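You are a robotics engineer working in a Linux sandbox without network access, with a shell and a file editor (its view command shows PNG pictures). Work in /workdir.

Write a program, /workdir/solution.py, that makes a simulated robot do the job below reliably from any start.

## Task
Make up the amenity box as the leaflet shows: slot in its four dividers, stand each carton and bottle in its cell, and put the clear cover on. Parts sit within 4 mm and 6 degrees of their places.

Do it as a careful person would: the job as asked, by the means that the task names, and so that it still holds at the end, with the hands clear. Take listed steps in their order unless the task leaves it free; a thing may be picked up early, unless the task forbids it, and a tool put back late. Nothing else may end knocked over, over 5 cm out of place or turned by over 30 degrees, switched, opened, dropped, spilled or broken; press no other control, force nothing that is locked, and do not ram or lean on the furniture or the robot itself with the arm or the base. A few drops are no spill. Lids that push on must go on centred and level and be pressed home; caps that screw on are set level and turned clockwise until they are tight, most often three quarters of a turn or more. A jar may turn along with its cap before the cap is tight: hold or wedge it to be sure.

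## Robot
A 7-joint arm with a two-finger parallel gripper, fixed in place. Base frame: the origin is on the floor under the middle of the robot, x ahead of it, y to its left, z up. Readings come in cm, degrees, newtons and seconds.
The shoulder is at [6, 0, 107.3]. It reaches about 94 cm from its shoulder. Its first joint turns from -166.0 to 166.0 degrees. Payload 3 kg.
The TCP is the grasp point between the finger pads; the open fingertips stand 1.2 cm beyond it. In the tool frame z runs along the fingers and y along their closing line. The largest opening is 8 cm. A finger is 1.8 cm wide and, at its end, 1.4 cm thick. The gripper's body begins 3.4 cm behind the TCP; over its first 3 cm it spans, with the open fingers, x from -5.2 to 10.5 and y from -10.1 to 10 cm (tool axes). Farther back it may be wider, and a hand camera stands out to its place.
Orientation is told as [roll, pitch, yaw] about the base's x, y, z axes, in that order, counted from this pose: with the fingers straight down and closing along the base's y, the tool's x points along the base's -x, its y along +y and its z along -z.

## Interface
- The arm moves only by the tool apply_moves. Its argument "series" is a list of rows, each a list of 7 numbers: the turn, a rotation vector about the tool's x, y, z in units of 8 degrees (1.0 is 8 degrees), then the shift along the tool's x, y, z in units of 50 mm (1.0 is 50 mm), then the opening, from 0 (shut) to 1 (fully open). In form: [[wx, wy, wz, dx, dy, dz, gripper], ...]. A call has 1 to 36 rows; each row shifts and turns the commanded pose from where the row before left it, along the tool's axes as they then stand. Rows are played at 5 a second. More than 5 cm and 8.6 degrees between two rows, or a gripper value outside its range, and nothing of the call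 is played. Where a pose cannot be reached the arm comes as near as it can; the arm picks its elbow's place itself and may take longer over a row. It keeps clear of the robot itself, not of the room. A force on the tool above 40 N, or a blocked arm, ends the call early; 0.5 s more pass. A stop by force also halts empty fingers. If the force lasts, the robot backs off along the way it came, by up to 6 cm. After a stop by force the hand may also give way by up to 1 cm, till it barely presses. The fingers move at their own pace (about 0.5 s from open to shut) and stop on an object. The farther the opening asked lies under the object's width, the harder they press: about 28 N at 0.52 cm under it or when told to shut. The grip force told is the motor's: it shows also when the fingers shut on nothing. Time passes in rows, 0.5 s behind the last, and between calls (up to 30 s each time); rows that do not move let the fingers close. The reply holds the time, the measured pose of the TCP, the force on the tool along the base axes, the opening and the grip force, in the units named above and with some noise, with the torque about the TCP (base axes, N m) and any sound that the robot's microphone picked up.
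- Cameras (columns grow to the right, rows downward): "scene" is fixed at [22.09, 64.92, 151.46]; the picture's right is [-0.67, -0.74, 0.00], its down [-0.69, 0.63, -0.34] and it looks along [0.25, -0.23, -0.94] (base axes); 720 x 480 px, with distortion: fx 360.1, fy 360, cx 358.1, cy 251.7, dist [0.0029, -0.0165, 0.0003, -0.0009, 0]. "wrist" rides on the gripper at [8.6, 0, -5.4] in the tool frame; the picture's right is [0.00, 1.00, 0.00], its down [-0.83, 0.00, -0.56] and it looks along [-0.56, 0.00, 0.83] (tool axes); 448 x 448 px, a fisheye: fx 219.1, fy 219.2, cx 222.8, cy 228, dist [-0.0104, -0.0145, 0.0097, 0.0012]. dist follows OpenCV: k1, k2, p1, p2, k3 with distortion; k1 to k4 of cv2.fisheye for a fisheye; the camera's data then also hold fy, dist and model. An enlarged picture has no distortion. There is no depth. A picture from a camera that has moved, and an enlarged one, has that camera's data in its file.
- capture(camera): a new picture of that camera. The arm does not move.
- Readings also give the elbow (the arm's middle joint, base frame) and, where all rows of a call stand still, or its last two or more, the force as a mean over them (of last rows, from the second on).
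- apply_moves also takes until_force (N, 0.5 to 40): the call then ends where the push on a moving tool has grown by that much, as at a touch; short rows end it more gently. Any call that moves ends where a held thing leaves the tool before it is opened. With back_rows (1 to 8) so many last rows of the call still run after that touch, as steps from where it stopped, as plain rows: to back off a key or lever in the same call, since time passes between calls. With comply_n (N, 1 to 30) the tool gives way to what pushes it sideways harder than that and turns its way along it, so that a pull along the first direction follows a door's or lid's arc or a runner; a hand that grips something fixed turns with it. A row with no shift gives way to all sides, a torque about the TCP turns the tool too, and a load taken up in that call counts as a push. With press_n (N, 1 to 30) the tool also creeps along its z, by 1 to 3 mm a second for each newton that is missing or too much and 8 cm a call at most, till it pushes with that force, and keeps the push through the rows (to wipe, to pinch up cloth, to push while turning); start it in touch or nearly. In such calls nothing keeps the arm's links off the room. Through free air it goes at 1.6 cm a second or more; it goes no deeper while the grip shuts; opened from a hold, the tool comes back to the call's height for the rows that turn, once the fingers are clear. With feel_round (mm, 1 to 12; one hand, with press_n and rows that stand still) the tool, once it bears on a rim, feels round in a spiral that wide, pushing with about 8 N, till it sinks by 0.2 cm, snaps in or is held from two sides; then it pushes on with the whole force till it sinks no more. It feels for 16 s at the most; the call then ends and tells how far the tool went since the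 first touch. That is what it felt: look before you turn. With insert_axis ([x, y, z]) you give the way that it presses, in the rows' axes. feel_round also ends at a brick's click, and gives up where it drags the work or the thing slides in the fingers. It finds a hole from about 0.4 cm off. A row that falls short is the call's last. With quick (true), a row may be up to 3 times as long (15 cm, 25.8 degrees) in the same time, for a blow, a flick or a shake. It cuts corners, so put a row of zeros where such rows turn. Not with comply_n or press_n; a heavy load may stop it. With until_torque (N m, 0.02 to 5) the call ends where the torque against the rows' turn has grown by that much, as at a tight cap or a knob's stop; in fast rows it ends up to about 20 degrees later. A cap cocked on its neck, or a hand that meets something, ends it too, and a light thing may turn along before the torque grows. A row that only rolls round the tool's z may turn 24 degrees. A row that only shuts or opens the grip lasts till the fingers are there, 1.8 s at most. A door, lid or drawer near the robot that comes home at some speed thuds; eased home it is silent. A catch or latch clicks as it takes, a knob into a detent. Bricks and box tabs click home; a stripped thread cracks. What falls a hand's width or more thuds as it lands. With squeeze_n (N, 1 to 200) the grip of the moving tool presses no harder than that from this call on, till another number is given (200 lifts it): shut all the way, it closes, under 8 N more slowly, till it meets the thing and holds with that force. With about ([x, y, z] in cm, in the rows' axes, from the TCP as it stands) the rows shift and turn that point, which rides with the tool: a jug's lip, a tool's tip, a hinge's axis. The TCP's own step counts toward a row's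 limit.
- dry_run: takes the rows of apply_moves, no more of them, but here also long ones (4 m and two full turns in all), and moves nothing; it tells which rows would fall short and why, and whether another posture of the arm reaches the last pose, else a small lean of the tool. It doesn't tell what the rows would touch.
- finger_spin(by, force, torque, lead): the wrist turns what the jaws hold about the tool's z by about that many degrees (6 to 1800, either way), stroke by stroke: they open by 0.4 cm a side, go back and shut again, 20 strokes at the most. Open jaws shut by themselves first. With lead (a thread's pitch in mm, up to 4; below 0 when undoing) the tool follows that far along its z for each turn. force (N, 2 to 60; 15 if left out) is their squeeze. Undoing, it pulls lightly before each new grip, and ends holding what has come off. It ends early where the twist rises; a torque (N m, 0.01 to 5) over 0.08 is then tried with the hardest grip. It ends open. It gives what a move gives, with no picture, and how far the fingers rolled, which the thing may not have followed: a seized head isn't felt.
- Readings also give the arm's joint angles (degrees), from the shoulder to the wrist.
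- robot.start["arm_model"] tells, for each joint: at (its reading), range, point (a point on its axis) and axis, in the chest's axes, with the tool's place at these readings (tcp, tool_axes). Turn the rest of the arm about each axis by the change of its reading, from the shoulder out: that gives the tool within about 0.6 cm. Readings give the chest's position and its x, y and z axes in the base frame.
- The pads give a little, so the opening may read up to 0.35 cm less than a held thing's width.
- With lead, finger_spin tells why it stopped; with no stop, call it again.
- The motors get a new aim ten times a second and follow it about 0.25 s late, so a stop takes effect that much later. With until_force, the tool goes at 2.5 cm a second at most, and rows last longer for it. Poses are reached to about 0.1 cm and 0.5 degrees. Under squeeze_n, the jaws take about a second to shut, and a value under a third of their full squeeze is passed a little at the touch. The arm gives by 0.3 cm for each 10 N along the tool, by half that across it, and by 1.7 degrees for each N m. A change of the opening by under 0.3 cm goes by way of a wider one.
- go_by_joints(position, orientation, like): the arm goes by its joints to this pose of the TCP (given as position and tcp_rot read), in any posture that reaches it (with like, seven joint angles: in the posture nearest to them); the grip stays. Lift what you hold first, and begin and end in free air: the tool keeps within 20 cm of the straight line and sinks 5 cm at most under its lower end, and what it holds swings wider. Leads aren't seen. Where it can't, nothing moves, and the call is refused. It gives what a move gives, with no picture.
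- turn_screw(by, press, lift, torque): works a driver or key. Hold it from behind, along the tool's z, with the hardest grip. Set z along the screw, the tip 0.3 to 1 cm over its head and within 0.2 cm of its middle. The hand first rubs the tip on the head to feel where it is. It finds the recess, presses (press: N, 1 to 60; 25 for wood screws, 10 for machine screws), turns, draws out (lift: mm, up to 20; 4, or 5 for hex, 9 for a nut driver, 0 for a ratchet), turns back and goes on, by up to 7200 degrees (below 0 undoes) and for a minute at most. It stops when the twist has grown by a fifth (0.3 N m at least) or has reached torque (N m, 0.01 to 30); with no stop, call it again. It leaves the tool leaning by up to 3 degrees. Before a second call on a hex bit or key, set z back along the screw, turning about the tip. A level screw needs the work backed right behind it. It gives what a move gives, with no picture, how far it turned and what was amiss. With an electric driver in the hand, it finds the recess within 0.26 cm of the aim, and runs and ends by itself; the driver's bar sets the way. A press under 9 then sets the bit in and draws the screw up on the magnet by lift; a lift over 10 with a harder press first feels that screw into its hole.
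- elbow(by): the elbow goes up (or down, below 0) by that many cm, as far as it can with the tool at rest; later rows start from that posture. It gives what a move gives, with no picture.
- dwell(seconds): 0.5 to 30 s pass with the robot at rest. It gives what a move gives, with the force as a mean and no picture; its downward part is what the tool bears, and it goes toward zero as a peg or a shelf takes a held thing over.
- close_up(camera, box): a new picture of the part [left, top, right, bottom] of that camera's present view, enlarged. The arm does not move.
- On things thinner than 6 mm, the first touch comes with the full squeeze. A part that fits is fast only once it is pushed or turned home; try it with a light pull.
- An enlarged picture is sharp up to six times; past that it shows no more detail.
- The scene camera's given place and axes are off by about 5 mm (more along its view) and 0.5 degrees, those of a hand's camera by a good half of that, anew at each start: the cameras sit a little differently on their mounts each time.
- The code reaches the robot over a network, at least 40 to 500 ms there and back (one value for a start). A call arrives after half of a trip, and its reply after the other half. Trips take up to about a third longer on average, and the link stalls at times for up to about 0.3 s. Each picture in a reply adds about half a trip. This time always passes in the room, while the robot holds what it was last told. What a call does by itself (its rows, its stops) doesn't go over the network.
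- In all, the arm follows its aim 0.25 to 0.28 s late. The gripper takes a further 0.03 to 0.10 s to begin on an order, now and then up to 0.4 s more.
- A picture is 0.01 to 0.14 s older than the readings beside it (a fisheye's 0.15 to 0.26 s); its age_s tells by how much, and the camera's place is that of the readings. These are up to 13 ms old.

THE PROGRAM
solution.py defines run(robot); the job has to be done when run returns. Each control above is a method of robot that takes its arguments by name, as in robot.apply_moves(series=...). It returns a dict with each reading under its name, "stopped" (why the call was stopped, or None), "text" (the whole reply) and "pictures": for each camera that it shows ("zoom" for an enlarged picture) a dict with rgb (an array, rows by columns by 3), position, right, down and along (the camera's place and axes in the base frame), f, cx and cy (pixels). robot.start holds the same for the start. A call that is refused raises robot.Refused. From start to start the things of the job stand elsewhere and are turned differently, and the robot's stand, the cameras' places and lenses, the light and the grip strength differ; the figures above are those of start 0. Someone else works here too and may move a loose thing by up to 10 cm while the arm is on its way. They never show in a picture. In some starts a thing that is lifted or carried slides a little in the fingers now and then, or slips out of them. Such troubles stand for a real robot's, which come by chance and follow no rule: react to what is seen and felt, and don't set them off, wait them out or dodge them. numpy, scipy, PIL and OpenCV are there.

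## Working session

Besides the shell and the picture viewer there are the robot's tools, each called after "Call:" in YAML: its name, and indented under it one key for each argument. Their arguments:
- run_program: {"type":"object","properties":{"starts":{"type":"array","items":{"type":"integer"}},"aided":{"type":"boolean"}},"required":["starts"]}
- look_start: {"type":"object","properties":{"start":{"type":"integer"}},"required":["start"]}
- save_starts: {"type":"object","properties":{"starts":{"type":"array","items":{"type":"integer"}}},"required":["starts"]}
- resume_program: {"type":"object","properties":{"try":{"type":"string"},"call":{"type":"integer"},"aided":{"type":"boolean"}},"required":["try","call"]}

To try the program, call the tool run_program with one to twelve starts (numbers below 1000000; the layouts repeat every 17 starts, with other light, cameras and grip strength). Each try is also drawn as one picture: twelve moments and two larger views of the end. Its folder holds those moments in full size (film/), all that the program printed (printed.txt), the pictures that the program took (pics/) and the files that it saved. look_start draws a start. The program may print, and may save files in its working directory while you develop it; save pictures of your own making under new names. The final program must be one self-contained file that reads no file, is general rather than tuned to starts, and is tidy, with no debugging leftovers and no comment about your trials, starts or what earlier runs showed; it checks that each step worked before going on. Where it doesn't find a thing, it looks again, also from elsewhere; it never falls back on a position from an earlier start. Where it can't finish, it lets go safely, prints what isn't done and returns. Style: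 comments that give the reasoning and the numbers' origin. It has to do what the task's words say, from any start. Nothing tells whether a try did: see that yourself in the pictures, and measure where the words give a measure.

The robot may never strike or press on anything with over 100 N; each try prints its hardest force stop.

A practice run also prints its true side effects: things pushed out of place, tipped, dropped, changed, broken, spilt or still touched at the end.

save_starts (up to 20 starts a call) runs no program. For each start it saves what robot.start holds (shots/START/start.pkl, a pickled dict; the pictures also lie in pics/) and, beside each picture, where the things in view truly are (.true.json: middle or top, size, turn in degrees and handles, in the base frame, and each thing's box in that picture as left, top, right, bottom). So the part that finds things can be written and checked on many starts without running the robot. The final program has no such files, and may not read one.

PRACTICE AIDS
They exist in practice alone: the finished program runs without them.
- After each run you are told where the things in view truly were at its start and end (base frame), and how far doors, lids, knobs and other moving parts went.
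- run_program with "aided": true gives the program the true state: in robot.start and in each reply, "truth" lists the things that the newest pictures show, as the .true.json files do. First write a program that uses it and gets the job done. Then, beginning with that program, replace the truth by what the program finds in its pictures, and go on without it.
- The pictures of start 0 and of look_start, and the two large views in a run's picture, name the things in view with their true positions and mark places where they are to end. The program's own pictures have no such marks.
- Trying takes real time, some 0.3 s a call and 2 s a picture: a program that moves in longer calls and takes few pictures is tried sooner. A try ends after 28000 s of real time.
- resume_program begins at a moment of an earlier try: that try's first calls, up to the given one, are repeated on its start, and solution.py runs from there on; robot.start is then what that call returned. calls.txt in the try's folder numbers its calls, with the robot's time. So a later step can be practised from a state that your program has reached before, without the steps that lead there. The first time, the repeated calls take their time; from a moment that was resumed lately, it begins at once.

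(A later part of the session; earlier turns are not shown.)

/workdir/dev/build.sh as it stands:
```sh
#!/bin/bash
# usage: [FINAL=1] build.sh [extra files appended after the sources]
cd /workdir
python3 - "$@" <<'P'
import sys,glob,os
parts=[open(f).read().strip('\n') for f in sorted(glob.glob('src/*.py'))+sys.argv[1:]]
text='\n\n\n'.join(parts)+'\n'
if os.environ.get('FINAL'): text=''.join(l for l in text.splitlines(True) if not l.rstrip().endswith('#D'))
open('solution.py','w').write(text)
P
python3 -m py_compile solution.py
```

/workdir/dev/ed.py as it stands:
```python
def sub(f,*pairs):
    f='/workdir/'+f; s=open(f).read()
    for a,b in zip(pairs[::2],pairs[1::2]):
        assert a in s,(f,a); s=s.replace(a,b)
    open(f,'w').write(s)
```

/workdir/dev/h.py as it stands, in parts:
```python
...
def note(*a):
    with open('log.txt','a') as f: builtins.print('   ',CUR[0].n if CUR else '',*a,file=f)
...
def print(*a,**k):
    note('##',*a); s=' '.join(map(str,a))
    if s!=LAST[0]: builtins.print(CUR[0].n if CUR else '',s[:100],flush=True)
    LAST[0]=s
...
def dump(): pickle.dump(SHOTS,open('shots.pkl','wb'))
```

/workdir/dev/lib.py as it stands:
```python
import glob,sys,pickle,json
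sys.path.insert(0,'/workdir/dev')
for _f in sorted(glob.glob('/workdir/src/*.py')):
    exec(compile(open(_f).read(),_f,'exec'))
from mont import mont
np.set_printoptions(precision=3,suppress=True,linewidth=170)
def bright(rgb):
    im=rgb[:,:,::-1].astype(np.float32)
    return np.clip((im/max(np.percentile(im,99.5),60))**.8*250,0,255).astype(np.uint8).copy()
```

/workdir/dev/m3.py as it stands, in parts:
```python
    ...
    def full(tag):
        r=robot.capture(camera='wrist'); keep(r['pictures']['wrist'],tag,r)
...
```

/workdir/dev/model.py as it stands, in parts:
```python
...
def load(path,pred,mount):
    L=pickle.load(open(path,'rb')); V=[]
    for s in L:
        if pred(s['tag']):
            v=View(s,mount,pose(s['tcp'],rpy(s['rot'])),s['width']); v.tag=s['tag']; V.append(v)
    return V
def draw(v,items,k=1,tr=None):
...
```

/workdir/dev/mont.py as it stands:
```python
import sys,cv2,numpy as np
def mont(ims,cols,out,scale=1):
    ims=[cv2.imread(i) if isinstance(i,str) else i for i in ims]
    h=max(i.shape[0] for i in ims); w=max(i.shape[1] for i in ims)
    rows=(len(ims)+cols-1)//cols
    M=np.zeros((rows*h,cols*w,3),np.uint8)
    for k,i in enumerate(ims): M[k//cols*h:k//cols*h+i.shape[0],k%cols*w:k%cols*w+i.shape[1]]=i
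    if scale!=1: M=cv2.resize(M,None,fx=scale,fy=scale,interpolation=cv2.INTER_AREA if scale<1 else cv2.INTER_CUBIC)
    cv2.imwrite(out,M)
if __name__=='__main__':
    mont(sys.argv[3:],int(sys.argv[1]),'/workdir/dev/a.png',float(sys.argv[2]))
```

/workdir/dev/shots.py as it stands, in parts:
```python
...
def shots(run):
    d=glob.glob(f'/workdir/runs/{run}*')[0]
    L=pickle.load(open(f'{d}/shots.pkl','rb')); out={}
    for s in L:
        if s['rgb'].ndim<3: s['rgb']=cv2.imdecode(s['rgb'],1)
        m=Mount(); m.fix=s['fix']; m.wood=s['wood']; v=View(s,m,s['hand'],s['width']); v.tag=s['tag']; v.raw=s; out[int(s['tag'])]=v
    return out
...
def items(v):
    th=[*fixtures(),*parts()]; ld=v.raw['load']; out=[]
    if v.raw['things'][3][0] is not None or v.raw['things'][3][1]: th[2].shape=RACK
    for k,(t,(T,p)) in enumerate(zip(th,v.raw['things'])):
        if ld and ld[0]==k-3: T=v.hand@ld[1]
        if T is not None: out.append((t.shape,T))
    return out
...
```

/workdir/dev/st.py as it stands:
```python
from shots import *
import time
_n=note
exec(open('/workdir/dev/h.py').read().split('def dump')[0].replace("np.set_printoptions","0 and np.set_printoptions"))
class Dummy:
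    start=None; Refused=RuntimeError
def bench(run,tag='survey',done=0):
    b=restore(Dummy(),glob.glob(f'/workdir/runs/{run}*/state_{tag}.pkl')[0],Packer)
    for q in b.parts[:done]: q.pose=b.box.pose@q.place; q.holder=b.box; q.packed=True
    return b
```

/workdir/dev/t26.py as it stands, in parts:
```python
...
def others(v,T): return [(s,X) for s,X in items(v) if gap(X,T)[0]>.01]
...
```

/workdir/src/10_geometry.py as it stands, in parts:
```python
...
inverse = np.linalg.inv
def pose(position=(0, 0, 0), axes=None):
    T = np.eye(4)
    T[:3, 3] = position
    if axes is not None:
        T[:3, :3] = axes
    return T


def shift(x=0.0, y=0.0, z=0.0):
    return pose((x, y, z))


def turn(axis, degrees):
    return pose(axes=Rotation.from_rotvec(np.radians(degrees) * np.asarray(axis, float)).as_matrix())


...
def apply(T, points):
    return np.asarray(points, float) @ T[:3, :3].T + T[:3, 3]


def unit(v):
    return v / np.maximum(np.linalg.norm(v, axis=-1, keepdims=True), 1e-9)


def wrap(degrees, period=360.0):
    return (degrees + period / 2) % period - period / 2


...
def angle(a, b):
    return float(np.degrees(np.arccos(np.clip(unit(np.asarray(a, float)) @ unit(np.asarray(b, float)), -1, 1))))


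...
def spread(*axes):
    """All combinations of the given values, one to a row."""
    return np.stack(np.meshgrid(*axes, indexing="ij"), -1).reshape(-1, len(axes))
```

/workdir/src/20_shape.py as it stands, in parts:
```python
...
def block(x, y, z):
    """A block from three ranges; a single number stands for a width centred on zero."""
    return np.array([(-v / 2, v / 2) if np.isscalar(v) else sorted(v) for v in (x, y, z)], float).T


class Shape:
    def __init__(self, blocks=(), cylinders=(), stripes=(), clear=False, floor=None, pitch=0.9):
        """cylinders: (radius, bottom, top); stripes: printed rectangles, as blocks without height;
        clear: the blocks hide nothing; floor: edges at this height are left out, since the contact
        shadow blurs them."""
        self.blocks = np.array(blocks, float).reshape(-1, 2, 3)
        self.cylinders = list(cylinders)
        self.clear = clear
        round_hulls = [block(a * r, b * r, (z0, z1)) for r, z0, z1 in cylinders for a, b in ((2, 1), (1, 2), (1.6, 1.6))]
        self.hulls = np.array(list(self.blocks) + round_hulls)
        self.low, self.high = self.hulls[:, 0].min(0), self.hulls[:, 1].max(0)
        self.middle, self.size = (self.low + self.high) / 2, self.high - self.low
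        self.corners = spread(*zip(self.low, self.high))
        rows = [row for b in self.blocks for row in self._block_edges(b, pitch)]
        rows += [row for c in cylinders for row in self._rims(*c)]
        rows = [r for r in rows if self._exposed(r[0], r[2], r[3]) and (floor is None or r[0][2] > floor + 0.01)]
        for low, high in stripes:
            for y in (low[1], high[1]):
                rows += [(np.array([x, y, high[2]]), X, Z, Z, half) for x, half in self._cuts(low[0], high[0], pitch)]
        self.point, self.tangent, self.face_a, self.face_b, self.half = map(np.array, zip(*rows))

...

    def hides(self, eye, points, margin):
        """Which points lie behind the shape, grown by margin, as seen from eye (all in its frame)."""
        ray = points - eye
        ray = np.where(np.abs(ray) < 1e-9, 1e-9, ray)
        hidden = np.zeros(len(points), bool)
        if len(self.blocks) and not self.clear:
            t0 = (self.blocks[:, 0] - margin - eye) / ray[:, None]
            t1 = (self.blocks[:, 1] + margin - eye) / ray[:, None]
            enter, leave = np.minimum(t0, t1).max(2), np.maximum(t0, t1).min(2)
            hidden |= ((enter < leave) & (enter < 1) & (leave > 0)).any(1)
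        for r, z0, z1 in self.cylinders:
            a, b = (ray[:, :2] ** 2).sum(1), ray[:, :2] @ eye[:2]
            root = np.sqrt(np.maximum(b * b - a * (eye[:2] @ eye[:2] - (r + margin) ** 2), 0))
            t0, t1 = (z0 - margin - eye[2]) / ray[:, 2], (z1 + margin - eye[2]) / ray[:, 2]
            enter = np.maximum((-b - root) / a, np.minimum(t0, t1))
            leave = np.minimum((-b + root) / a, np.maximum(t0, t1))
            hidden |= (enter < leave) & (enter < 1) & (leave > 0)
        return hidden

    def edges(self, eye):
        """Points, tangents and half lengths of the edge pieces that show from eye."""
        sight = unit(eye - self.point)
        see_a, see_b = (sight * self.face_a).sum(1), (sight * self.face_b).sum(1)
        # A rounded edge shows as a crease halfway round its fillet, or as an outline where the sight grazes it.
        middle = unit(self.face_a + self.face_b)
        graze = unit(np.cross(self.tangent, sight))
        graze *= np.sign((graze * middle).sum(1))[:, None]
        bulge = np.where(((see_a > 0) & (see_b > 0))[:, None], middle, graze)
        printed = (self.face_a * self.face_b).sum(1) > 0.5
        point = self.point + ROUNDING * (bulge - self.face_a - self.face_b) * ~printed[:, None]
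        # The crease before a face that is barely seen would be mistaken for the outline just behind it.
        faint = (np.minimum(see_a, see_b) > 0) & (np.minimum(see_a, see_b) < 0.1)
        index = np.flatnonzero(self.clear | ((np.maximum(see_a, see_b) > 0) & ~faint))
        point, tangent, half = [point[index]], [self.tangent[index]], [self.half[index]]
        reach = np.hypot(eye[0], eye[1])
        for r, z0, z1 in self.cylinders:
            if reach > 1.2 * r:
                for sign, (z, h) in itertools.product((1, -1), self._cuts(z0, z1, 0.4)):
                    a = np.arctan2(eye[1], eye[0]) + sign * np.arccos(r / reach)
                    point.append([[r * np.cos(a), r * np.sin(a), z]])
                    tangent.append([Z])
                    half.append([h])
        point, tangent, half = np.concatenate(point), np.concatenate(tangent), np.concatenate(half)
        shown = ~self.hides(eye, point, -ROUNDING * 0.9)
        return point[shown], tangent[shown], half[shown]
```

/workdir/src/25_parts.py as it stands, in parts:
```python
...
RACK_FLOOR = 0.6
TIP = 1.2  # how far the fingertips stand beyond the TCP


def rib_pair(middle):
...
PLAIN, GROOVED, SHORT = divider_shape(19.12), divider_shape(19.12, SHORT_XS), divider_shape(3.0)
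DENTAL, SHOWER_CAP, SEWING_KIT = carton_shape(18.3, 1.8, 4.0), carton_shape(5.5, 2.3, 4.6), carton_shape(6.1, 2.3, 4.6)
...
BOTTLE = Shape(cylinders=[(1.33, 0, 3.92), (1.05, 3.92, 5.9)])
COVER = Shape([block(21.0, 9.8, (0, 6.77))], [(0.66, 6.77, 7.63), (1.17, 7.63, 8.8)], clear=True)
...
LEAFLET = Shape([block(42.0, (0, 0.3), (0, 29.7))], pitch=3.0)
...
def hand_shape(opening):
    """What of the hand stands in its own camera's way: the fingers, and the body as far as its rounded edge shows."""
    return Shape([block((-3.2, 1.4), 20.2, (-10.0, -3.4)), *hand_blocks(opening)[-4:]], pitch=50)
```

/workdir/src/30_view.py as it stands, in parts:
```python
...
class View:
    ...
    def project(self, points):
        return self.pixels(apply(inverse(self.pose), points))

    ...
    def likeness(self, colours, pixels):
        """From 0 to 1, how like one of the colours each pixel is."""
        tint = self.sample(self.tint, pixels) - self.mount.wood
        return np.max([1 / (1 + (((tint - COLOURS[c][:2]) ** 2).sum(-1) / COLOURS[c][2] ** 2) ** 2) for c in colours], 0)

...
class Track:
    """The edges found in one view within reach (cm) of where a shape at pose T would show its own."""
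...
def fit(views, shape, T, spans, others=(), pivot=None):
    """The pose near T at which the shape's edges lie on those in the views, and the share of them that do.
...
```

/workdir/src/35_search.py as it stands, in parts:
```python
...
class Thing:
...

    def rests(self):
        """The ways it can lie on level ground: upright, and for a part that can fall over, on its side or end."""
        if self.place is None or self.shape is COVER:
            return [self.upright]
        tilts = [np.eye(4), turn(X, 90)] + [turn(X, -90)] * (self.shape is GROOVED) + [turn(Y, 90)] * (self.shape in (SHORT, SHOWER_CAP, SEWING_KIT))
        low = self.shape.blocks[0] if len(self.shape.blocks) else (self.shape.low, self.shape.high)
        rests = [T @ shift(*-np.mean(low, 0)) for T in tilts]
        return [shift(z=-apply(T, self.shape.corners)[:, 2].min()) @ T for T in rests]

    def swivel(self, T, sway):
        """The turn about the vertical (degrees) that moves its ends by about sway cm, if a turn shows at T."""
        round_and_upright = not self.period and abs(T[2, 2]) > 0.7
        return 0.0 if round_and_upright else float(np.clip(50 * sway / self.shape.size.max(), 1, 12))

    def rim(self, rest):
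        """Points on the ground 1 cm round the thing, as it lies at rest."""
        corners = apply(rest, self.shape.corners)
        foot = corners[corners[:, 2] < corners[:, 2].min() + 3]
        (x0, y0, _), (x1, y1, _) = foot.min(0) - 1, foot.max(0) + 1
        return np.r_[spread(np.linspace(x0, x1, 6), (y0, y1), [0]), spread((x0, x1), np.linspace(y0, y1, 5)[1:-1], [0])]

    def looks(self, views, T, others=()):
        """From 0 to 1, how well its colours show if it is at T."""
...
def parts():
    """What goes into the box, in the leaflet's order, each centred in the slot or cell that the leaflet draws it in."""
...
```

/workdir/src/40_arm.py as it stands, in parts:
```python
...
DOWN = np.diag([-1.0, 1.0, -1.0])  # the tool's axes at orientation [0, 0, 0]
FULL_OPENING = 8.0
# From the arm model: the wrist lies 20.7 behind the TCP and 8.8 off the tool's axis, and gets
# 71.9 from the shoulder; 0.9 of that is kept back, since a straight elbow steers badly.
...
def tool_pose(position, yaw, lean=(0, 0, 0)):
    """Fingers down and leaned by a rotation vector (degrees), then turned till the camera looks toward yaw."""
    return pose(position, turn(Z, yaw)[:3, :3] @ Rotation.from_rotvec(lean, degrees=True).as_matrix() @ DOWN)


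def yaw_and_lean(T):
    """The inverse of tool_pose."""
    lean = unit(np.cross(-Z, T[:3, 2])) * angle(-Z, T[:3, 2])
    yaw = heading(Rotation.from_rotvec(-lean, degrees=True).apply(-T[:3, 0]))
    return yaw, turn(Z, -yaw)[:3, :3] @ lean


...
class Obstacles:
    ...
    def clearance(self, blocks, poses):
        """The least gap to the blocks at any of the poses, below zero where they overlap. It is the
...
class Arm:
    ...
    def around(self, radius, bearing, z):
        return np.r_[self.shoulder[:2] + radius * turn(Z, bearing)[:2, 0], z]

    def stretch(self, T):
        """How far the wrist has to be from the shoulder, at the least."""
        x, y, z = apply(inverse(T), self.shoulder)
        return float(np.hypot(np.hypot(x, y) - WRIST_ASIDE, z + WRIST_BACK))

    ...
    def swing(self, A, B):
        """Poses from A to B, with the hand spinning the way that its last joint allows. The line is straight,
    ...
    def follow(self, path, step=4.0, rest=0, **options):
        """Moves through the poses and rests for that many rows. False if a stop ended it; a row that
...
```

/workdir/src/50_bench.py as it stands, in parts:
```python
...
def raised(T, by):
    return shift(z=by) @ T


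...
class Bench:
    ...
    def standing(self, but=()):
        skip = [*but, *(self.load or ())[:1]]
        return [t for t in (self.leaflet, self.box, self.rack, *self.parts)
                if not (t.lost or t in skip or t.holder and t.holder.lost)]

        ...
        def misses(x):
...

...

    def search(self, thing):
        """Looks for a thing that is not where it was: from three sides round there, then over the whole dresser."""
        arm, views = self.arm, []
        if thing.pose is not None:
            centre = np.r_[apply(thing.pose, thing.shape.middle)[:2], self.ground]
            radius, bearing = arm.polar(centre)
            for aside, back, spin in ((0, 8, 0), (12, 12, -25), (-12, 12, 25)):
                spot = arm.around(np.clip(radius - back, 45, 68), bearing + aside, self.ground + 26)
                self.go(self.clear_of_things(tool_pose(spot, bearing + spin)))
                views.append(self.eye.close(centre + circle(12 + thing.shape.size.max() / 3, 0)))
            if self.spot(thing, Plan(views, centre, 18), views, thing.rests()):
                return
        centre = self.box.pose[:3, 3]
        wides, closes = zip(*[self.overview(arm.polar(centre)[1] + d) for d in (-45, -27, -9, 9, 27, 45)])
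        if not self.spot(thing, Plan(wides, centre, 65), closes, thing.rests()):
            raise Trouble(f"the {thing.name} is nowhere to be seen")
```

```bash
cd /workdir
python3 - <<'E'
import sys; sys.path.insert(0,'dev')
from ed import sub
s=open('src/20_shape.py').read()
a=s.index('    def hides(self, eye'); b=s.index('    def edges(self, eye)')
s=s[:a]+'''    def entry(self, eye, points, margin, opaque=False):
        """How far along the rays from eye to the points (all in its frame) they meet the shape, grown by margin:
        1 at the point, and infinite if they miss. A clear shape's blocks count only if taken as opaque."""
        def slabs(blocks, rays):
            t0, t1 = ((blocks[:, i] + grow - eye) / rays[:, None] for i, grow in enumerate((-margin, margin)))
            return np.minimum(t0, t1).max(2), np.maximum(t0, t1).min(2)

        rays, first = points - eye, np.full(len(points), np.inf)
        rays = np.where(np.abs(rays) < 1e-9, 1e-9, rays)
        near = np.less(*slabs(np.array([[self.low, self.high]]), rays))[:, 0]
        rays = rays[near]
        spans = [slabs(self.blocks if opaque or not self.clear else self.blocks[:0], rays)]
        for r, z0, z1 in self.cylinders:
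            a, b = (rays[:, :2] ** 2).sum(1), rays[:, :2] @ eye[:2]
            root = np.sqrt(np.maximum(b * b - a * (eye[:2] @ eye[:2] - (r + margin) ** 2), 0))
            enter, leave = slabs(block(99, 99, (z0, z1))[None], rays)
            spans.append((np.maximum(((-b - root) / a)[:, None], enter), np.minimum(((-b + root) / a)[:, None], leave)))
        enter, leave = map(np.hstack, zip(*spans))
        first[near] = np.where((enter < leave) & (leave > 0), enter, np.inf).min(1)
        return first

    def hides(self, eye, points, margin):
        return self.entry(eye, points, margin) < 1

'''+s[b:]
open('src/20_shape.py','w').write(s)
E
cat > src/37_fallen.py <<'E'
# ----------------------------------------------------------------------------------------------
# The search for a part that has fallen, and may lean on anything in any way.
# ----------------------------------------------------------------------------------------------


class Evidence:
    """What enlarged views say about colours at any point in space, beyond what the known things explain."""

    STEP = 2  # pixels to a cell

    def __init__(self, views, known):
        """known: (shape, pose, colours) triples; no colours for a thing that may show any."""
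        self.views, self.maps, self.cache = views, [], {}
        for view in views:
            pixels = spread(*[np.arange(0, n, self.STEP) for n in view.size]).astype(float)
            ahead = apply(view.pose, np.c_[(pixels - view.centre) / view.focal, np.ones(len(pixels))])
            depth, explained = np.full(len(pixels), np.inf), np.ones(len(pixels))
            for shape, T, colours in [*known, (hand_shape(round(view.opening, 1)), view.hand, ())]:
                entry = shape.entry(apply(inverse(T), view.pose[:3, 3]), apply(inverse(T), ahead), 0.08, opaque=True)
                nearer = entry < depth
                if nearer.any():
                    depth[nearer], explained[nearer] = entry[nearer], view.likeness(colours, pixels[nearer]) if colours else 1
            self.maps.append((pixels, depth, explained))

    def at(self, colours, points):
        """From -0.5 to 1, the mean over the views; one in which a point is hidden says nothing."""
        total = np.zeros(points.shape[:-1], np.float32)
        for i, (view, (pixels, depth, explained)) in enumerate(zip(self.views, self.maps)):
            cells = -(-view.size // self.STEP)
            if (colours, i) not in self.cache:
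                like = view.likeness(colours, pixels)
                self.cache[colours, i] = ndimage.gaussian_filter((like * (1 - explained) - 0.5 * (1 - like)).reshape(cells), 1).ravel()
            seen = apply(inverse(view.pose), points)
            u, v = np.rint(view.pixels(seen) / self.STEP).astype(int).T
            cell = np.clip(u * cells[1] + v, 0, len(depth) - 1)
            shown = (u >= 0) & (u < cells[0]) & (v >= 0) & (v < cells[1]) & (seen[:, 2] < depth[cell] + 0.3)
            total += self.cache[colours, i][cell] * shown
        return total / len(self.views)

    def candidates(self, thing, centre, radius):
        """Yields (score, pose), best first and each 0.5 cm or more from the others. Thousands of guesses start
        where the colours show and climb by ever smaller random steps; the worse ones drop out on the way."""
        rng, shape, count = np.random.default_rng(0), thing.shape, 4000
        corners = shape.corners - shape.middle
        lever = np.array([np.linalg.norm(np.cross(e, corners), axis=1).max() for e in (X, Y, Z)])

        def placed(places, axes, points):
            return (axes @ (points - shape.middle).T).transpose(0, 2, 1) + places[:, None]

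        def rate(places, axes):
            places[:, 2] = np.maximum(places[:, 2], centre[2] - (axes[:, 2] @ corners.T).min(1))
            return np.mean([self.at(colours, placed(places, axes, points).reshape(-1, 3)).reshape(len(places), -1).mean(1)
                            for colours, points in thing.marks], 0)

        colours, points = thing.marks[-1]
        seeds = centre + rng.uniform([-radius, -radius, 0], [radius, radius, shape.size.max() / 2 + 6], (300000, 3))
        odds = np.maximum(self.at(colours, seeds), 0).astype(float) ** 4 + 1e-12
        seeds = seeds[rng.choice(len(seeds), count, p=odds / odds.sum())]
        rests = np.array([rest[:3, :3] for _, rest in thing.rests()])
        axes = (Rotation.from_rotvec(rng.normal(0, 0.4, (count, 3)) * rng.random((count, 1))).as_matrix()
                @ Rotation.from_rotvec(rng.uniform(0, 2 * np.pi, (count, 1)) * Z).as_matrix() @ rests[rng.integers(len(rests), size=count)])
        places = seeds - axes @ (points.mean(0) - shape.middle)
        scores = rate(places, axes)
        for step, rounds, keep in ((1.6, 3, 1500), (1.0, 8, 500), (0.5, 20, 200), (0.25, 40, 100), (0.12, 40, 100)):
            for _ in range(rounds):
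                moves = rng.normal(0, step, (len(places), 6)) * (rng.random((len(places), 6)) < 0.5)
                tried = places + moves[:, :3], axes @ Rotation.from_rotvec(moves[:, 3:] / lever).as_matrix()
                rated = rate(*tried)
                better = rated > scores
                places[better], axes[better], scores[better] = tried[0][better], tried[1][better], rated[better]
            best = np.argsort(-scores)[:keep]
            places, axes, scores = places[best], axes[best], scores[best]
        taken = np.zeros((0, 8, 3))
        for score, place, turned, outline in zip(scores, places, axes, placed(places, axes, shape.corners)):
            if (np.linalg.norm(taken[:, None] - outline[:, None], axis=3).min(2).max(1) > 0.5).all():
                taken = np.r_[taken, outline[None]]
                yield float(score), pose(place, turned) @ shift(*-shape.middle)
E
python3 - <<'E'
import sys; sys.path.insert(0,'dev')
s=open('src/35_search.py').read()
a=s.index('    def rests(self)'); b=s.index('    def swivel(self')
s=s[:a]+'''    def rests(self):
        """The ways it can lie on level ground, each with the number of regrasps from there to upright. A regrasp
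        turns it by a right angle about the jaws' closing line, so a long part gets off its side by way of its end."""
        if self.place is None or self.shape is COVER:
            return [(0, self.upright)]
        side = 1 + (self.shape.size[0] > FULL_OPENING)
        tilts = [(0, np.eye(4)), (side, turn(X, 90)), (2 * (self.shape not in (PLAIN, SHORT)), turn(X, 180))]
        if self.shape is not BOTTLE:
            tilts += [(side, turn(X, -90)), (1, turn(Y, 90)), (1, turn(Y, -90))]
        centred = [(rank, T @ shift(*-self.shape.core)) for rank, T in tilts]
        return [(rank, shift(z=-apply(T, self.shape.corners)[:, 2].min()) @ T) for rank, T in centred]

    def lookalikes(self, T):
        """Poses in which it fills about the same space as at T."""
        if self.shape is COVER:
            return [T]
        turns = [np.eye(4), turn(X, 180)] + [turn(Y, 180), turn(Z, 180)] * (self.shape is GROOVED)
        if self.shape in (SHORT, SHOWER_CAP, SEWING_KIT):
            turns += [turn(Y, 90) @ t for t in turns]
        return [T @ shift(*self.shape.core) @ t @ shift(*-self.shape.core) for t in turns]

'''+s[b:]
open('src/35_search.py','w').write(s)
from ed import sub
sub('src/20_shape.py',"        self.corners = spread(*zip(self.low, self.high))\n","        self.corners = spread(*zip(self.low, self.high))\n        self.core = self.blocks[0].mean(0) if len(self.blocks) else self.middle  # the middle, ribs and knob aside\n")
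sub('src/40_arm.py',"FULL_OPENING = 8.0\n","")
sub('src/25_parts.py',"TIP = 1.2  # how far the fingertips stand beyond the TCP\n","TIP = 1.2  # how far the fingertips stand beyond the TCP\nFULL_OPENING = 8.0\n")
E
cat > dev/t31.py <<'E'
from st import *
import os
def cases(runs):
    for run in runs:
        S=shots(run); D=pickle.load(open(glob.glob(f'/workdir/runs/{run}*/drops.pkl')[0],'rb')); b=bench(run)
        for k,T,tags in D:
            V=[S[int(t)] for t in tags]
            for t,(P,h) in zip((b.leaflet,b.box,b.rack,*b.parts),V[0].raw['things']):
                t.lost=P is None; t.pose=P if P is not None else t.pose; t.holder=h and getattr(b,h)
            p=b.parts[k]; p.pose=T
            nm={0:'plain',1:'grooved',2:'short',3:'short',4:'dental',5:'dental',6:'shower',7:'sewing',8:'lotion',9:'lotion',10:'cover'}[k]
            tr={json.dumps(x) for v in V for x in v.raw['truth'] if nm in x['name']}
            yield run,b,k,p,V,[json.loads(x) for x in tr]
RUNS=[f'027_start{n}' for n in (58,59,60,62,63,64,65,66)]
if __name__=='__main__':
  for run,b,k,p,V,tr in cases(RUNS[:int(sys.argv[1])]):
    t0=time.time(); T,half=b.top
    known=[(Shape([block(2*half[0],2*half[1],(-5,0))],pitch=50),T,('wood',))]+[(t.shape,t.pose,() if t in (b.leaflet,b.parts[10]) else t.colours) for t in b.standing([p])]
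    E=Evidence(V,known); t1=time.time()
    c=np.r_[apply(p.pose,p.shape.middle)[:2],b.ground]
    C=list(itertools.islice(E.candidates(p,c,18),4)); t2=time.time()
    s,T=C[0]; m=apply(T,p.shape.middle); x=min(tr,key=lambda x:np.linalg.norm(m-x['centre'])) if tr else None
    print(run[-2:],p.name[:9],f'{t1-t0:.1f} {t2-t1:.1f}',np.round([c[0] for c in C],2),T[2,:3].round(2),x and ((m-x['centre']).round(1),x['tilt']))
E
python3 dev/t31.py 8
```

```text
29 58 right sho 1.1 0.8 [0.56 0.55 0.54 0.54] [-0.06 -0.77 -0.63] (array([ 0.1,  0.1, -0. ]), 90)
29 58 sewing ki 0.8 0.8 [0.51 0.47 0.46 0.44] [ 0.01 -0.04 -1.  ] (array([0.1, 0.1, 0.2]), 0)
29 58 blue dent 0.7 0.8 [0.73 0.72 0.69 0.68] [0.   0.04 1.  ] (array([0.1, 0.2, 0.1]), 0)
29 58 shower ca 0.6 1.0 [0.73 0.71 0.7  0.68] [-0.04  0.1  -0.99] (array([-0.2, -0. ,  0.2]), 0)
29 58 left bott 0.6 1.1 [0.23 0.23 0.23 0.23] [ 0.05  0.98 -0.19] (array([ 0.2, -0.1,  0.6]), 90)
29 58 cover 0.6 1.0 [0.59 0.58 0.58 0.57] [ 0. -0.  1.] (array([ 0.1,  0. , -0. ]), 0)
29 59 right sho 1.1 0.9 [0.47 0.47 0.47 0.45] [-0.02 -1.   -0.03] (array([0.2, 0.2, 0.1]), 90)
29 59 green den 0.7 0.8 [0.83 0.8  0.78 0.77] [-0.01  0.99  0.12] (array([ 0. , -0.1,  0. ]), 90)
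29 59 sewing ki 0.8 0.7 [0.51 0.46 0.45 0.45] [ 0.    0.07 -1.  ] (array([ 0.1,  0.1, -0. ]), 0)
29 59 left bott 0.7 0.9 [0.32 0.26 0.25 0.25] [ 0.07  1.   -0.01] (array([-0. ,  0.1,  0.3]), 90)
29 59 blue dent 0.6 0.8 [0.75 0.7  0.7  0.69] [ 0.02 -0.02  1.  ] (array([ 0.1, -0. ,  0.1]), 0)
29 60 right sho 1.0 0.8 [0.51 0.51 0.5  0.5 ] [-0.14  0.98  0.16] (array([-0.2,  0.2, -0.2]), 90)
29 60 left bott 0.7 1.0 [0.43 0.43 0.43 0.43] [ 0.02 -0.02  1.  ] (array([-0. ,  0.1,  0.1]), 0)
29 60 green den 0.7 0.8 [0.78 0.77 0.73 0.73] [-0.01 -0.02 -1.  ] (array([0. , 0.1, 0.1]), 0)
29 60 sewing ki 0.8 0.8 [0.37 0.36 0.36 0.36] [-0.01 -0.56 -0.83] (array([-0.1, -0.1,  1.5]), 90)
29 60 blue dent 0.7 0.8 [0.79 0.77 0.74 0.72] [ 0.01  0.03 -1.  ] (array([-0. ,  0.1,  0.1]), 0)
29 60 cover 0.6 1.4 [0.56 0.55 0.55 0.53] [ 0. -0.  1.] (array([-0.1,  0. , -0. ]), 0)
29 62 grooved l 1.1 0.9 [0.45 0.4  0.4  0.39] [-0.02 -0.08 -1.  ] (array([-0.1,  0.1, -0. ]), 0)
29 62 green den 0.8 0.9 [0.83 0.8  0.75 0.72] [-0.01 -0.01  1.  ] (array([ 0.1, -0. ,  0. ]), 0)
29 62 blue dent 0.8 1.3 [0.67 0.67 0.64 0.63] [-0.01  0.01 -1.  ] (array([0. , 0.2, 0.1]), 0)
29 62 sewing ki 0.9 1.2 [0.7  0.69 0.68 0.65] [ 0.02  0.04 -1.  ] (array([0. , 0.1, 0. ]), 0)
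29 62 left bott 1.0 1.5 [0.41 0.41 0.41 0.41] [-0.03  0.    1.  ] (array([ 0. , -0.1, -0. ]), 0)
29 62 cover 0.9 1.7 [0.43 0.41 0.41 0.4 ] [-0.   -0.38  0.92] (array([ 0.1,  0.2, -0.2]), 23)
29 63 left shor 1.3 1.0 [0.52 0.5  0.5  0.5 ] [ 0.4   0.23 -0.89] (array([0.5, 0.1, 0.5]), 90)
29 63 shower ca 0.7 1.0 [0.86 0.84 0.81 0.81] [-0.01  0.03 -1.  ] (array([-0. , -0. ,  0.3]), 0)
29 63 left bott 0.9 1.8 [0.43 0.43 0.43 0.42] [-0.02 -0.04  1.  ] (array([-0.1,  0.1,  0.2]), 0)
29 63 sewing ki 0.9 1.5 [0.45 0.43 0.41 0.41] [ 0.04 -0.06  1.  ] (array([-0.1,  0.1,  0.3]), 0)
29 63 cover 0.9 2.0 [0.72 0.7  0.7  0.69] [0.   0.01 1.  ] (array([0.2, 0.1, 0.1]), 0)
29 64 grooved l 1.7 1.4 [0.58 0.56 0.47 0.46] [-0.29  0.96 -0.04] (array([-0.1, -0.1,  0.1]), 89)
29 64 green den 1.6 1.3 [0.8  0.79 0.79 0.79] [-0.01 -0.11  0.99] (array([ 0.3, -0.3,  0.5]), 88)
29 64 sewing ki 1.3 2.4 [0.61 0.57 0.57 0.56] [ 0.01 -0.89 -0.46] (array([ 0.1, -0.1, -0. ]), 117)
29 64 left bott 1.0 1.9 [0. 0. 0. 0.] [-0.56  0.82 -0.05] (array([ 8.8, 19.4, -0.5]), 0)
29 64 shower ca 1.6 1.4 [0.61 0.61 0.61 0.6 ] [-0.01 -0.03  1.  ] (array([-0.1, -0.1,  0. ]), 0)
29 64 cover 0.8 1.9 [0.67 0.66 0.64 0.63] [0. 0. 1.] (array([ 0. ,  0. , -0.1]), 0)
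29 65 grooved l 1.3 1.3 [0.46 0.43 0.4  0.4 ] [-0.01  0.98  0.19] (array([-0. , -0. ,  0.1]), 106)
29 65 left bott 0.9 1.7 [0.4  0.4  0.39 0.39] [-0.05  0.03  1.  ] (array([-0.1,  0. ,  0.1]), 0)
29 65 green den 1.0 1.2 [0.7  0.69 0.66 0.65] [ 0.01 -0.02 -1.  ] (array([-0.1,  0.1,  0.1]), 0)
29 65 sewing ki 1.0 1.2 [0.17 0.14 0.13 0.13] [ 0.02 -0.27  0.96] (array([-0.5,  0.3,  0.4]), 0)
29 65 shower ca 0.6 1.0 [0.79 0.76 0.74 0.72] [-0.02 -0.05 -1.  ] (array([0. , 0.1, 0. ]), 0)
29 65 cover 0.7 1.5 [0.57 0.55 0.54 0.54] [-0. -0.  1.] (array([-0.,  0., -0.]), 0)
29 66 left shor 1.2 1.0 [0.44 0.41 0.4  0.39] [-0.05  0.05 -1.  ] (array([-0.1,  0. ,  0.2]), 0)
29 66 left bott 0.9 1.4 [0.01 0.01 0.01 0.01] [ 0.66  0.72 -0.19] (array([-5.8, 26.5,  2.2]), 90)
29 66 shower ca 0.8 1.4 [0.77 0.76 0.75 0.74] [ 0.03 -0.14  0.99] (array([-0.2, -0. ,  0.3]), 0)
29 66 green den 0.9 1.5 [0.82 0.78 0.76 0.75] [-0.01  1.    0.06] (array([0.1, 0. , 0.1]), 90)
29 66 blue dent 0.9 1.0 [0.67 0.66 0.62 0.61] [-0.01  0.01 -1.  ] (array([-0.1, -0.1,  0. ]), 0)
29 66 cover 0.7 1.4 [0.4  0.4  0.39 0.39] [0.04 0.38 0.92] (array([-0.1, -0.1, -0.3]), 23)
```

```bash
cd /workdir; python3 - <<'E'
import sys; sys.path.insert(0,'dev')
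from ed import sub
sub('src/20_shape.py',"        self.core =","        self.lever = np.hypot(np.roll(self.size, 1), np.roll(self.size, 2)) / 2  # of its corners, about each axis\n        self.core =")
sub('src/37_fallen.py',"""        lever = np.array([np.linalg.norm(np.cross(e, corners), axis=1).max() for e in (X, Y, Z)])
""","","moves[:, 3:] / lever","moves[:, 3:] / shape.lever")
s=open('src/30_view.py').read()
s+='''

def support(views, shape, T, others=()):
    """The number of edge pieces that the views bear out at T, less those they don't. Unlike the share, it
    counts against a pose that turns away ribs or a stripe which do show."""
    tracks = [t for t in (Track(v, shape, T, 0.15, others) for v in views) if t.count]
    return sum((t.misses(t.base, 0.02)[1] - 0.4).sum() for t in tracks)
'''
open('src/30_view.py','w').write(s)
sub('src/50_bench.py',"    def search(self, thing):",'''    def locate(self, part, views, centre, radius):
        """The best (agreement, pose) for a part that may lie in any way within radius of the centre."""
        top, (length, depth) = self.top
        known = [(Shape([block(2 * length, 2 * depth, (-5, 0))], pitch=50), top, ("wood",))]
        known += [(t.shape, t.pose, () if t.shape in (LEAFLET, COVER) else t.colours) for t in self.standing([part])]
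        shape, screens, obstacles = part.shape, self.screens(part), self.obstacles(part)

        def refined(T, sway):
            turns = np.degrees(sway / shape.lever) * [1, 1, bool(part.period)]
            T, share = fit(views, shape, T, (*[0.7 * sway] * 3, *turns), screens, T @ shift(*shape.core))
            sunk = max(0, -0.1 - obstacles.clearance(shape.hulls, T))
            return share * np.sqrt(part.looks(views, T, screens)) - sunk / 2, T

        guesses = list(itertools.islice(Evidence(views, known).candidates(part, centre, radius), 12))
        if guesses[0][0] < 0.08:
            return 0.0, None
        agreement, T = max((refined(T, 0.55) for _, T in guesses), key=lambda found: found[0])
        ways = [refined(way, 0.4) for way in part.lookalikes(T)]
        note([(round(a, 2), round(support(views, shape, W, screens))) for a, W in ways])  #D
        return max(ways, key=lambda way: support(views, shape, way[1], screens))

    def search(self, thing):''')
E
cat > dev/t32.py <<'E'
from t31 import *
import t31, shots as SH
ims=[]
sel=sys.argv[1:]
for run,b,k,p,V,tr in cases(RUNS):
    if sel and f'{run[-2:]}:{k}' not in sel: continue
    t0=time.time(); c=np.r_[apply(p.pose,p.shape.middle)[:2],b.ground]
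    import lib; L=[]; lib.note=lambda *a: L.append(a)
    a,T=b.locate(p,V,c,18)
    if T is None: print(run[-2:],k,p.name[:9],'none'); continue
    m=apply(T,p.shape.middle); x=min(tr,key=lambda x:np.linalg.norm(m-x['centre']))
    print(run[-2:],k,p.name[:9],f'{time.time()-t0:.0f}s {a:.2f}',T[2,:3].round(2),((m-x['centre'])*10).round(),x['tilt'],round(angle(T[:3,2],Z)),L[0][0] if abs(x['tilt']-angle(T[:3,2],Z))>3 or sel else '')
    if sel:
        for v in V:
            im=draw(v,[(p.shape,T)],2); q=v.project(apply(T,p.shape.corners))*2; cc=q.mean(0); r=np.ptp(q,axis=0).max()/2+30
            ims.append(cv2.resize(cv2.getRectSubPix(im,(int(2*r),int(2*r)),tuple(cc)),(260,260),interpolation=cv2.INTER_AREA))
if ims: mont(ims,4,'/workdir/dev/a.png')
E
python3 dev/t32.py | grep -v "^ *29 \[state"
```

```text
29 58 3 right sho 5s 0.63 [-0.46 -0.89  0.02] [0. 0. 0.] 90 89 
29 58 7 sewing ki 4s 0.65 [-0.   -0.01  1.  ] [ 0.  0. -0.] 0 0 
29 58 4 blue dent 4s 0.76 [-0.   -0.01  1.  ] [ 0.  0. -1.] 0 0 
29 58 6 shower ca 4s 0.72 [0. 0. 1.] [-0. -0. -0.] 0 0 
29 58 8 left bott 5s 0.51 [0.05 1.   0.01] [ 0.  1. -0.] 90 89 
29 58 10 cover 5s 0.46 [-0.    0.01  1.  ] [ 0. -0. -2.] 0 0 
29 59 3 right sho 5s 0.60 [ 0.   -1.   -0.01] [ 1. -0. -0.] 90 90 
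29 59 5 green den 4s 0.79 [-0.02 -1.   -0.01] [ 0.  1. -1.] 90 91 
29 59 7 sewing ki 5s 0.70 [-0. -0.  1.] [1. 1. 0.] 0 0 
29 59 8 left bott 5s 0.53 [0.07 1.   0.  ] [ 1.  1. -0.] 90 90 
29 59 4 blue dent 4s 0.79 [ 0. -0.  1.] [ 1.  0. -0.] 0 0 
29 60 3 right sho 5s 0.59 [0.01 1.   0.  ] [-0.  0. -1.] 90 90 
29 60 8 left bott 6s 0.56 [ 0. -0.  1.] [-1.  0.  0.] 0 0 
29 60 5 green den 5s 0.76 [-0.    0.01  1.  ] [ 0.  0. -0.] 0 0 
29 60 7 sewing ki 5s 0.57 [-0.    1.   -0.01] [-0.  1.  0.] 90 91 
29 60 4 blue dent 5s 0.79 [ 0.   -0.02  1.  ] [-0.  1. -0.] 0 1 
29 60 10 cover 5s 0.50 [0.   0.01 1.  ] [-0. -0. -2.] 0 0 
29 62 1 grooved l 6s 0.57 [-0.   -0.01  1.  ] [ 0. -0. -1.] 0 1 
29 62 5 green den 5s 0.76 [ 0.   -0.01  1.  ] [ 0. -0. -1.] 0 0 
29 62 4 blue dent 4s 0.73 [0.   0.01 1.  ] [-1. -0. -1.] 0 0 
29 62 7 sewing ki 4s 0.68 [-0.01 -0.    1.  ] [-0.  0. -1.] 0 0 
29 62 8 left bott 5s 0.53 [-0.    0.01  1.  ] [ 0. -1. -1.] 0 1 
29 62 10 cover 6s -0.59 [ 0.   -0.39  0.92] [-1. -1. -2.] 23 23 
29 63 2 left shor 5s 0.60 [ 0.66 -0.75 -0.01] [1. 1. 1.] 90 90 
29 63 6 shower ca 5s 0.77 [0. 0. 1.] [1. 1. 1.] 0 0 
29 63 8 left bott 5s 0.57 [-0.01  0.    1.  ] [1. 1. 1.] 0 1 
29 63 7 sewing ki 5s 0.59 [-0.  0.  1.] [0. 1. 1.] 0 0 
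29 63 10 cover 5s 0.55 [-0.  0.  1.] [ 0.  1. -1.] 0 0 
29 64 1 grooved l 6s 0.66 [ 0.28  0.96 -0.01] [-1. -1. -0.] 89 91 
29 64 5 green den 5s 0.69 [ 0.06 -1.    0.06] [-1. -1. -1.] 88 87 
29 64 7 sewing ki 5s 0.69 [ 0.   -0.88 -0.47] [-1. -1. -1.] 117 118 
29 64 8 left bott none
29 64 6 shower ca 4s 0.72 [-0.  0.  1.] [-1. -0. -0.] 0 0 
29 64 10 cover 4s 0.52 [ 0.   -0.01  1.  ] [-0. -0. -2.] 0 1 
29 65 1 grooved l 5s 0.63 [-0.    0.97  0.25] [-0. -0. -1.] 106 76 [(np.float64(0.63), 124), (np.float6
29 65 8 left bott 5s 0.54 [0.01 0.   1.  ] [-0.  0. -0.] 0 1 
29 65 5 green den 4s 0.72 [0.   0.01 1.  ] [-0.  1. -1.] 0 1 
29 65 7 sewing ki 3s 0.55 [-0.    0.01  1.  ] [-1.  0. -1.] 0 1 
29 65 6 shower ca 4s 0.75 [ 0. -0.  1.] [-0.  0. -1.] 0 0 
29 65 10 cover 4s 0.51 [-0.  0.  1.] [-0.  0. -2.] 0 0 
29 66 2 left shor 4s 0.69 [-0. -0.  1.] [-1.  0. -1.] 0 0 
29 66 8 left bott none
29 66 6 shower ca 4s 0.75 [ 0. -0.  1.] [-1.  0. -0.] 0 0 
29 66 5 green den 4s 0.77 [-0. -1. -0.] [ 0. -0. -0.] 90 90 
29 66 4 blue dent 4s 0.73 [ 0. -0.  1.] [ 0.  0. -1.] 0 0 
29 66 10 cover 5s -0.13 [-0.01  0.4   0.92] [-0.  0. -1.] 23 24 
```

```bash
cd /workdir; python3 - <<'E'
import pickle,glob,numpy as np
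st=pickle.load(open(glob.glob('runs/027_start64/state_survey.pkl')[0],'rb'))
m=st['start']['arm_model']
for k,v in m.items(): print(k,v)
print(st['reply'].keys())
E
cat dev/t24.py | head -40
```

```text
at [3.62, -12.2, 0.35, 131.94, 0.08, 60.26, 3.91]
range [[-164.0, 164.0], [-99.0, 99.0], [-164.0, 164.0], [6.0, 174.0], [-164.0, 164.0], [-33.0, 179.0], [-209.0, 119.0]]
point [[6.0, 0.0, 0.0], [6.0, 0.0, 0.0], [-0.66, -0.42, 30.89], [7.38, 0.14, 32.63], [44.73, 2.71, 20.74], [44.73, 2.71, 20.74], [53.51, 3.31, 10.04]]
axis [[0.0, 0.0, 1.0], [-0.0632, 0.998, 0.0], [-0.2109, -0.0134, 0.9774], [-0.0691, 0.9976, -0.0013], [0.8663, 0.0594, -0.4961], [-0.0684, 0.9977, -0.0001], [0.0, -0.0001, -1.0]]
slides [False, False, False, False, False, False, False]
tcp [53.51, 3.31, 0.04]
tool_axes [[-1.0, -0.0002, 0.0], [-0.0002, 1.0, -0.0001], [0.0, -0.0001, -1.0]]
dict_keys(['stopped', 'text', 'clock', 'position', 'tcp_rot', 'contact_force', 'mean force', 'torque', 'gripper_width', 'gripper_force', 'joint angles', 'elbow', "joints allow a turn about the tool's z of", 'chest position', 'chest axes', 'truth'])
from t15 import *
from lay import truths
class F2:
    def __init__(s,n): s.start=pickle.load(open(f'/workdir/shots/{n}/start.pkl','rb'))
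def tbench(n,cls=None):
    b=(cls or Planner)(F2(n)); L=truths(n); by=lambda k:[t for t in L if t['name']==k]
    b.box.pose=fr(by('amenity box')[0]); b.rack.shape=RACK; b.rack.pose=fr(by('grooved long divider')[0]); b.rack.pose[2,3]=80
    sh=np.mean([t['centre'] for t in by('short divider')],0)
    b.rack.pose=pose(b.rack.pose[:3,3])@turn(Z,heading(sh-b.rack.pose[:3,3])+90)
    sg=np.sign(b.box.pose[1,3])
    b.leaflet.pose=(fr(by('leaflet')[0])@shift(y=-7.25) if by('leaflet') else pose(b.box.pose[:3,3])@turn(Z,-45 if sg>0 else -135)@shift(y=15))@b.leaflet.upright
    for p,T in zip(b.parts,IN_RACK): p.pose,p.holder=b.rack.pose@T,b.rack
    for k,(nm,i) in zip(range(4,11),[('dental kit carton',0),('dental kit carton',1),('shower cap carton',0),('sewing kit carton',0),('lotion bottle',0),('lotion bottle',1),('clear cover',0)]): b.parts[k].pose=fr(by(nm)[i])
    sg=np.sign(b.box.pose[1,3]); R=turn(Z,-45 if sg>0 else -135)
    pts=np.concatenate([apply(inverse(R)@t.pose,t.shape.corners) for t in (b.box,b.rack,*b.parts)])
    front=pts[:,1].min()-2.0; b.top=R@shift(pts[:,0].mean(),front+20.5,80),(69,20.5); return b
def desc(b,p,r):
    g,o,T=r; A=p.pose@g.tool; B=T@g.tool; sl=b.slide_for(b.obstacles(p),B,g.width,MAX_SLIDE)
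    return f'{p.name[:6]} x{g.tool[0,3]:.0f} p{yaw_and_lean(A)[1][1]:.0f} o{o-g.span:.1f}{f" ROLL{gap(g.tool,g.approach)[1]:.0f}"*int(g.span>g.width+.01)} d{sl:.1f}{" W"*int(g.width>3)}'.replace(' x0','').replace(' x-0','').replace(' p0','').replace(' p-0','').replace(' o1.8','').replace(' d0.0','')
if __name__=='__main__':
  for s in map(int,sys.argv[1:]):
    try: b=setup(s) if s>30 else tbench(s)
    except IndexError: print(s,'incomplete'); continue
    t0=time.time(); out=[]
    for t in (b.leaflet,b.box,b.rack,*b.parts): t.lost=False
    T=b.roomier_box()
    if T is not None: out.append(f'ROOM {(untwist(inverse(b.box.pose)@T)*[1,1,1,1,1,57.3])[[0,1,5]].round(1)}'); b.box.pose=T
    for p in b.parts:
        r=b.plan_packing(p)
        for _ in range(4):
            if r: break
            q,r=p,b.plan_parking(p)
            if not r: q,r=b.plan_clearing(p) or (p,None)
            if not r: break
            out.append(f'PARK({gap(q.pose,r[2])[0]:.0f}) '+desc(b,q,r)); q.pose=r[2]; r=b.plan_packing(p)
        out.append(desc(b,p,r) if r else p.name[:6]+f' NONE r{b.arm.polar(p.pose[:3,3])[0]:.0f} a{wrap(heading(p.pose[:3,0])-b.arm.polar(p.pose[:3,3])[1],180):.0f}')
        p.pose=b.box.pose@p.place; p.holder=b.box; p.packed=True
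    print(s,s%17,round(time.time()-t0,1),'; '.join(out),flush=True)
```

```bash
cd /workdir; cat > dev/e12.py <<'E'
def run(robot):
    arm=Arm(robot); rng=np.random.default_rng(1); out=[]
    A=tool_pose(arm.around(62,45,105),45); arm.follow(arm.swing(arm.at,A),rest=2)
    for i in range(500):
        p=rng.choice([-70,-60,-45,-30,30,45,60,70]); r=rng.uniform(52,85)
        B=tool_pose(arm.around(r,45,rng.choice([82,85,97])),45+rng.uniform(-130,220),p*Y)
        if arm.stretch(B)>71: continue
        path=arm.swing(arm.at,raised(B,8))+[B]
        rows=[x for x,_ in arm.rows(path,20,30)]
        if len(rows)>36: rows=[x for x,_ in arm.rows(path[1::2]+[B],20,30)]
        try: rep=robot.dry_run(series=rows)
        except robot.Refused as e: print(e); continue
        out.append((B,len(rows),{k:v for k,v in rep.items() if k!='pictures'}))
    pickle.dump((arm.shoulder,out),open('dry.pkl','wb'))
E
dev/build.sh dev/h.py dev/e12.py
```

```text
(no output)
```

Call:
run_program:
  starts: [0]

```text
start 0: the program ran to its end; ended at 94 s after 351 calls; force stops 0; side effects: none; picture: runs/028_start0/film.png
truly, at the start (base frame, cm): amenity box middle [53.2, 53.0, 81.7], turned -43.0 degrees; plain long divider middle [34.6, 66.4, 82.2], turned 46.0 degrees; grooved long divider middle [37.2, 63.9, 82.2], turned 46.0 degrees; short divider middle [36.2, 58.0, 82.2], turned 46.0 degrees; short divider middle [43.1, 65.1, 82.2], turned 46.0 degrees; dental kit carton middle [60.5, 35.9, 82.0], turned -144.0 degrees; dental kit carton middle [44.1, 46.0, 82.0], turned -36.0 degrees; shower cap carton middle [62.6, 24.4, 82.3], turned -132.0 degrees; sewing kit carton middle [76.3, 22.6, 82.3], turned -163.0 degrees; lotion bottle middle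 [79.7, 14.8, 82.9], turned -46.0 degrees; lotion bottle middle [70.8, 14.5, 82.9], turned -97.0 degrees; clear cover middle [29.8, 73.7, 84.4], turned 46.0 degrees; divider rack middle [37.1, 64.0, 80.8], turned -44.0 degrees; leaflet middle [66.7, 63.4, 94.3], turned -45.0 degrees
truly, at the end (base frame, cm): amenity box middle [53.2, 53.0, 81.7], turned -43.0 degrees; plain long divider middle [34.6, 66.4, 82.2], turned 46.0 degrees; grooved long divider middle [37.2, 63.9, 82.2], turned 46.0 degrees; short divider middle [36.2, 58.0, 82.2], turned 46.0 degrees; short divider middle [43.1, 65.1, 82.2], turned 46.0 degrees; dental kit carton middle [60.5, 35.9, 82.0], turned -144.0 degrees; dental kit carton middle [44.1, 46.0, 82.0], turned -36.0 degrees; shower cap carton middle [62.6, 24.4, 82.3], turned -132.0 degrees; sewing kit carton middle [76.3, 22.6, 82.3], turned -163.0 degrees; lotion bottle middle [79.7, 14.8, 82.9], turned -46.0 degrees; lotion bottle middle [70.8, 14.5, 82.9], turned -97.0 degrees; clear cover middle [29.8, 73.7, 84.4], turned 46.0 degrees; leaflet middle [66.7, 63.4, 94.3], turned -45.0 degrees; divider rack middle [37.1, 64.0, 80.8], turned -44.0 degrees
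```

```bash
cd /workdir; cat > dev/t33.py <<'E'
from lib import *
S,out=pickle.load(open('/workdir/runs/028_start0/dry.pkl','rb'))
seen=set()
for B,n,r in out:
    k=r['text'][:25]
    if k not in seen and len(seen)<4: seen.add(k); print(r)
def wrist(T):
    z=T[:3,2]; back=T[:3,3]-20.7*z-S; f=unit(back*[1,1,0])
    for _ in range(4):
        u=unit(f-(f@z)*z); W=back-8.8*u; d=np.linalg.norm(W); side=unit(np.cross(Z,W))
        f=Rotation.from_rotvec(side*(np.arccos(np.clip((d*d+476)/(78.56*d),-1,1))+np.radians(12.1))).apply(W/d)
    n=unit(np.cross(f,z)); j5=np.degrees(np.arctan2(np.cross(side,n)@f,side@n))
    return j5,angle(f,z),wrap(np.degrees(np.arctan2(np.cross(u,-T[:3,0])@-z,u@-T[:3,0]))-45)+45,d
rows=[]
for B,n,r in out:
    ok='short' not in r['text'] or 'no row' in r['text'].lower()
    y,l=yaw_and_lean(B); rows.append((ok,*wrist(B),wrap(y-45-45)+45,l[1],np.linalg.norm((B[:3,3]-S)[:2]),r['text']))
pickle.dump(rows,open('/tmp/rows.pkl','wb'))
print(len(rows),sum(r[0] for r in rows))
E
python3 dev/t33.py | cut -c1-700
```

```text
{'stopped': None, 'text': 'every row is in reach', 'every row is in reach': ''}
{'stopped': None, 'text': 'would fall short: row 27 (row 27: joint 2, 5 at its end (1 is at the shoulder); short by 4.3 cm and 1.0 degrees; another posture of the arm reaches the last pose)', 'would fall short': 'row 27 (row 27: joint 2, 5 at its end (1 is at the shoulder); short by 4.3 cm and 1.0 degrees; another posture of the arm reaches the last pose)'}
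{'stopped': None, 'text': 'would fall short: row 16 (row 16: joint 5 at its end (1 is at the shoulder); short by 1.2 cm and 1.0 degrees; no clear posture reaches the last pose from here; it does with the tool turned by [-3.0, -4.0, -14.0] degrees about the base axes)', 'would fall short': 'row 16 (row 16: joint 5 at its end (1 is at the shoulder); short by 1.2 cm and 1.0 degrees; no clear posture reaches the last pose from here; it does with the tool turned by [-3.0, -4.0, -14.0] degrees about the base axes)'}
{'stopped': None, 'text': 'would fall short: row 23, 24, 25, 26, 27, 28, 29, 30 (row 23: the arm is stretched; short by 0.1 cm and 4.0 degrees; another posture of the arm reaches the last pose)', 'would fall short': 'row 23, 24, 25, 26, 27, 28, 29, 30 (row 23: the arm is stretched; short by 0.1 cm and 4.0 degrees; another posture of the arm reaches the last pose)'}
350 339
```

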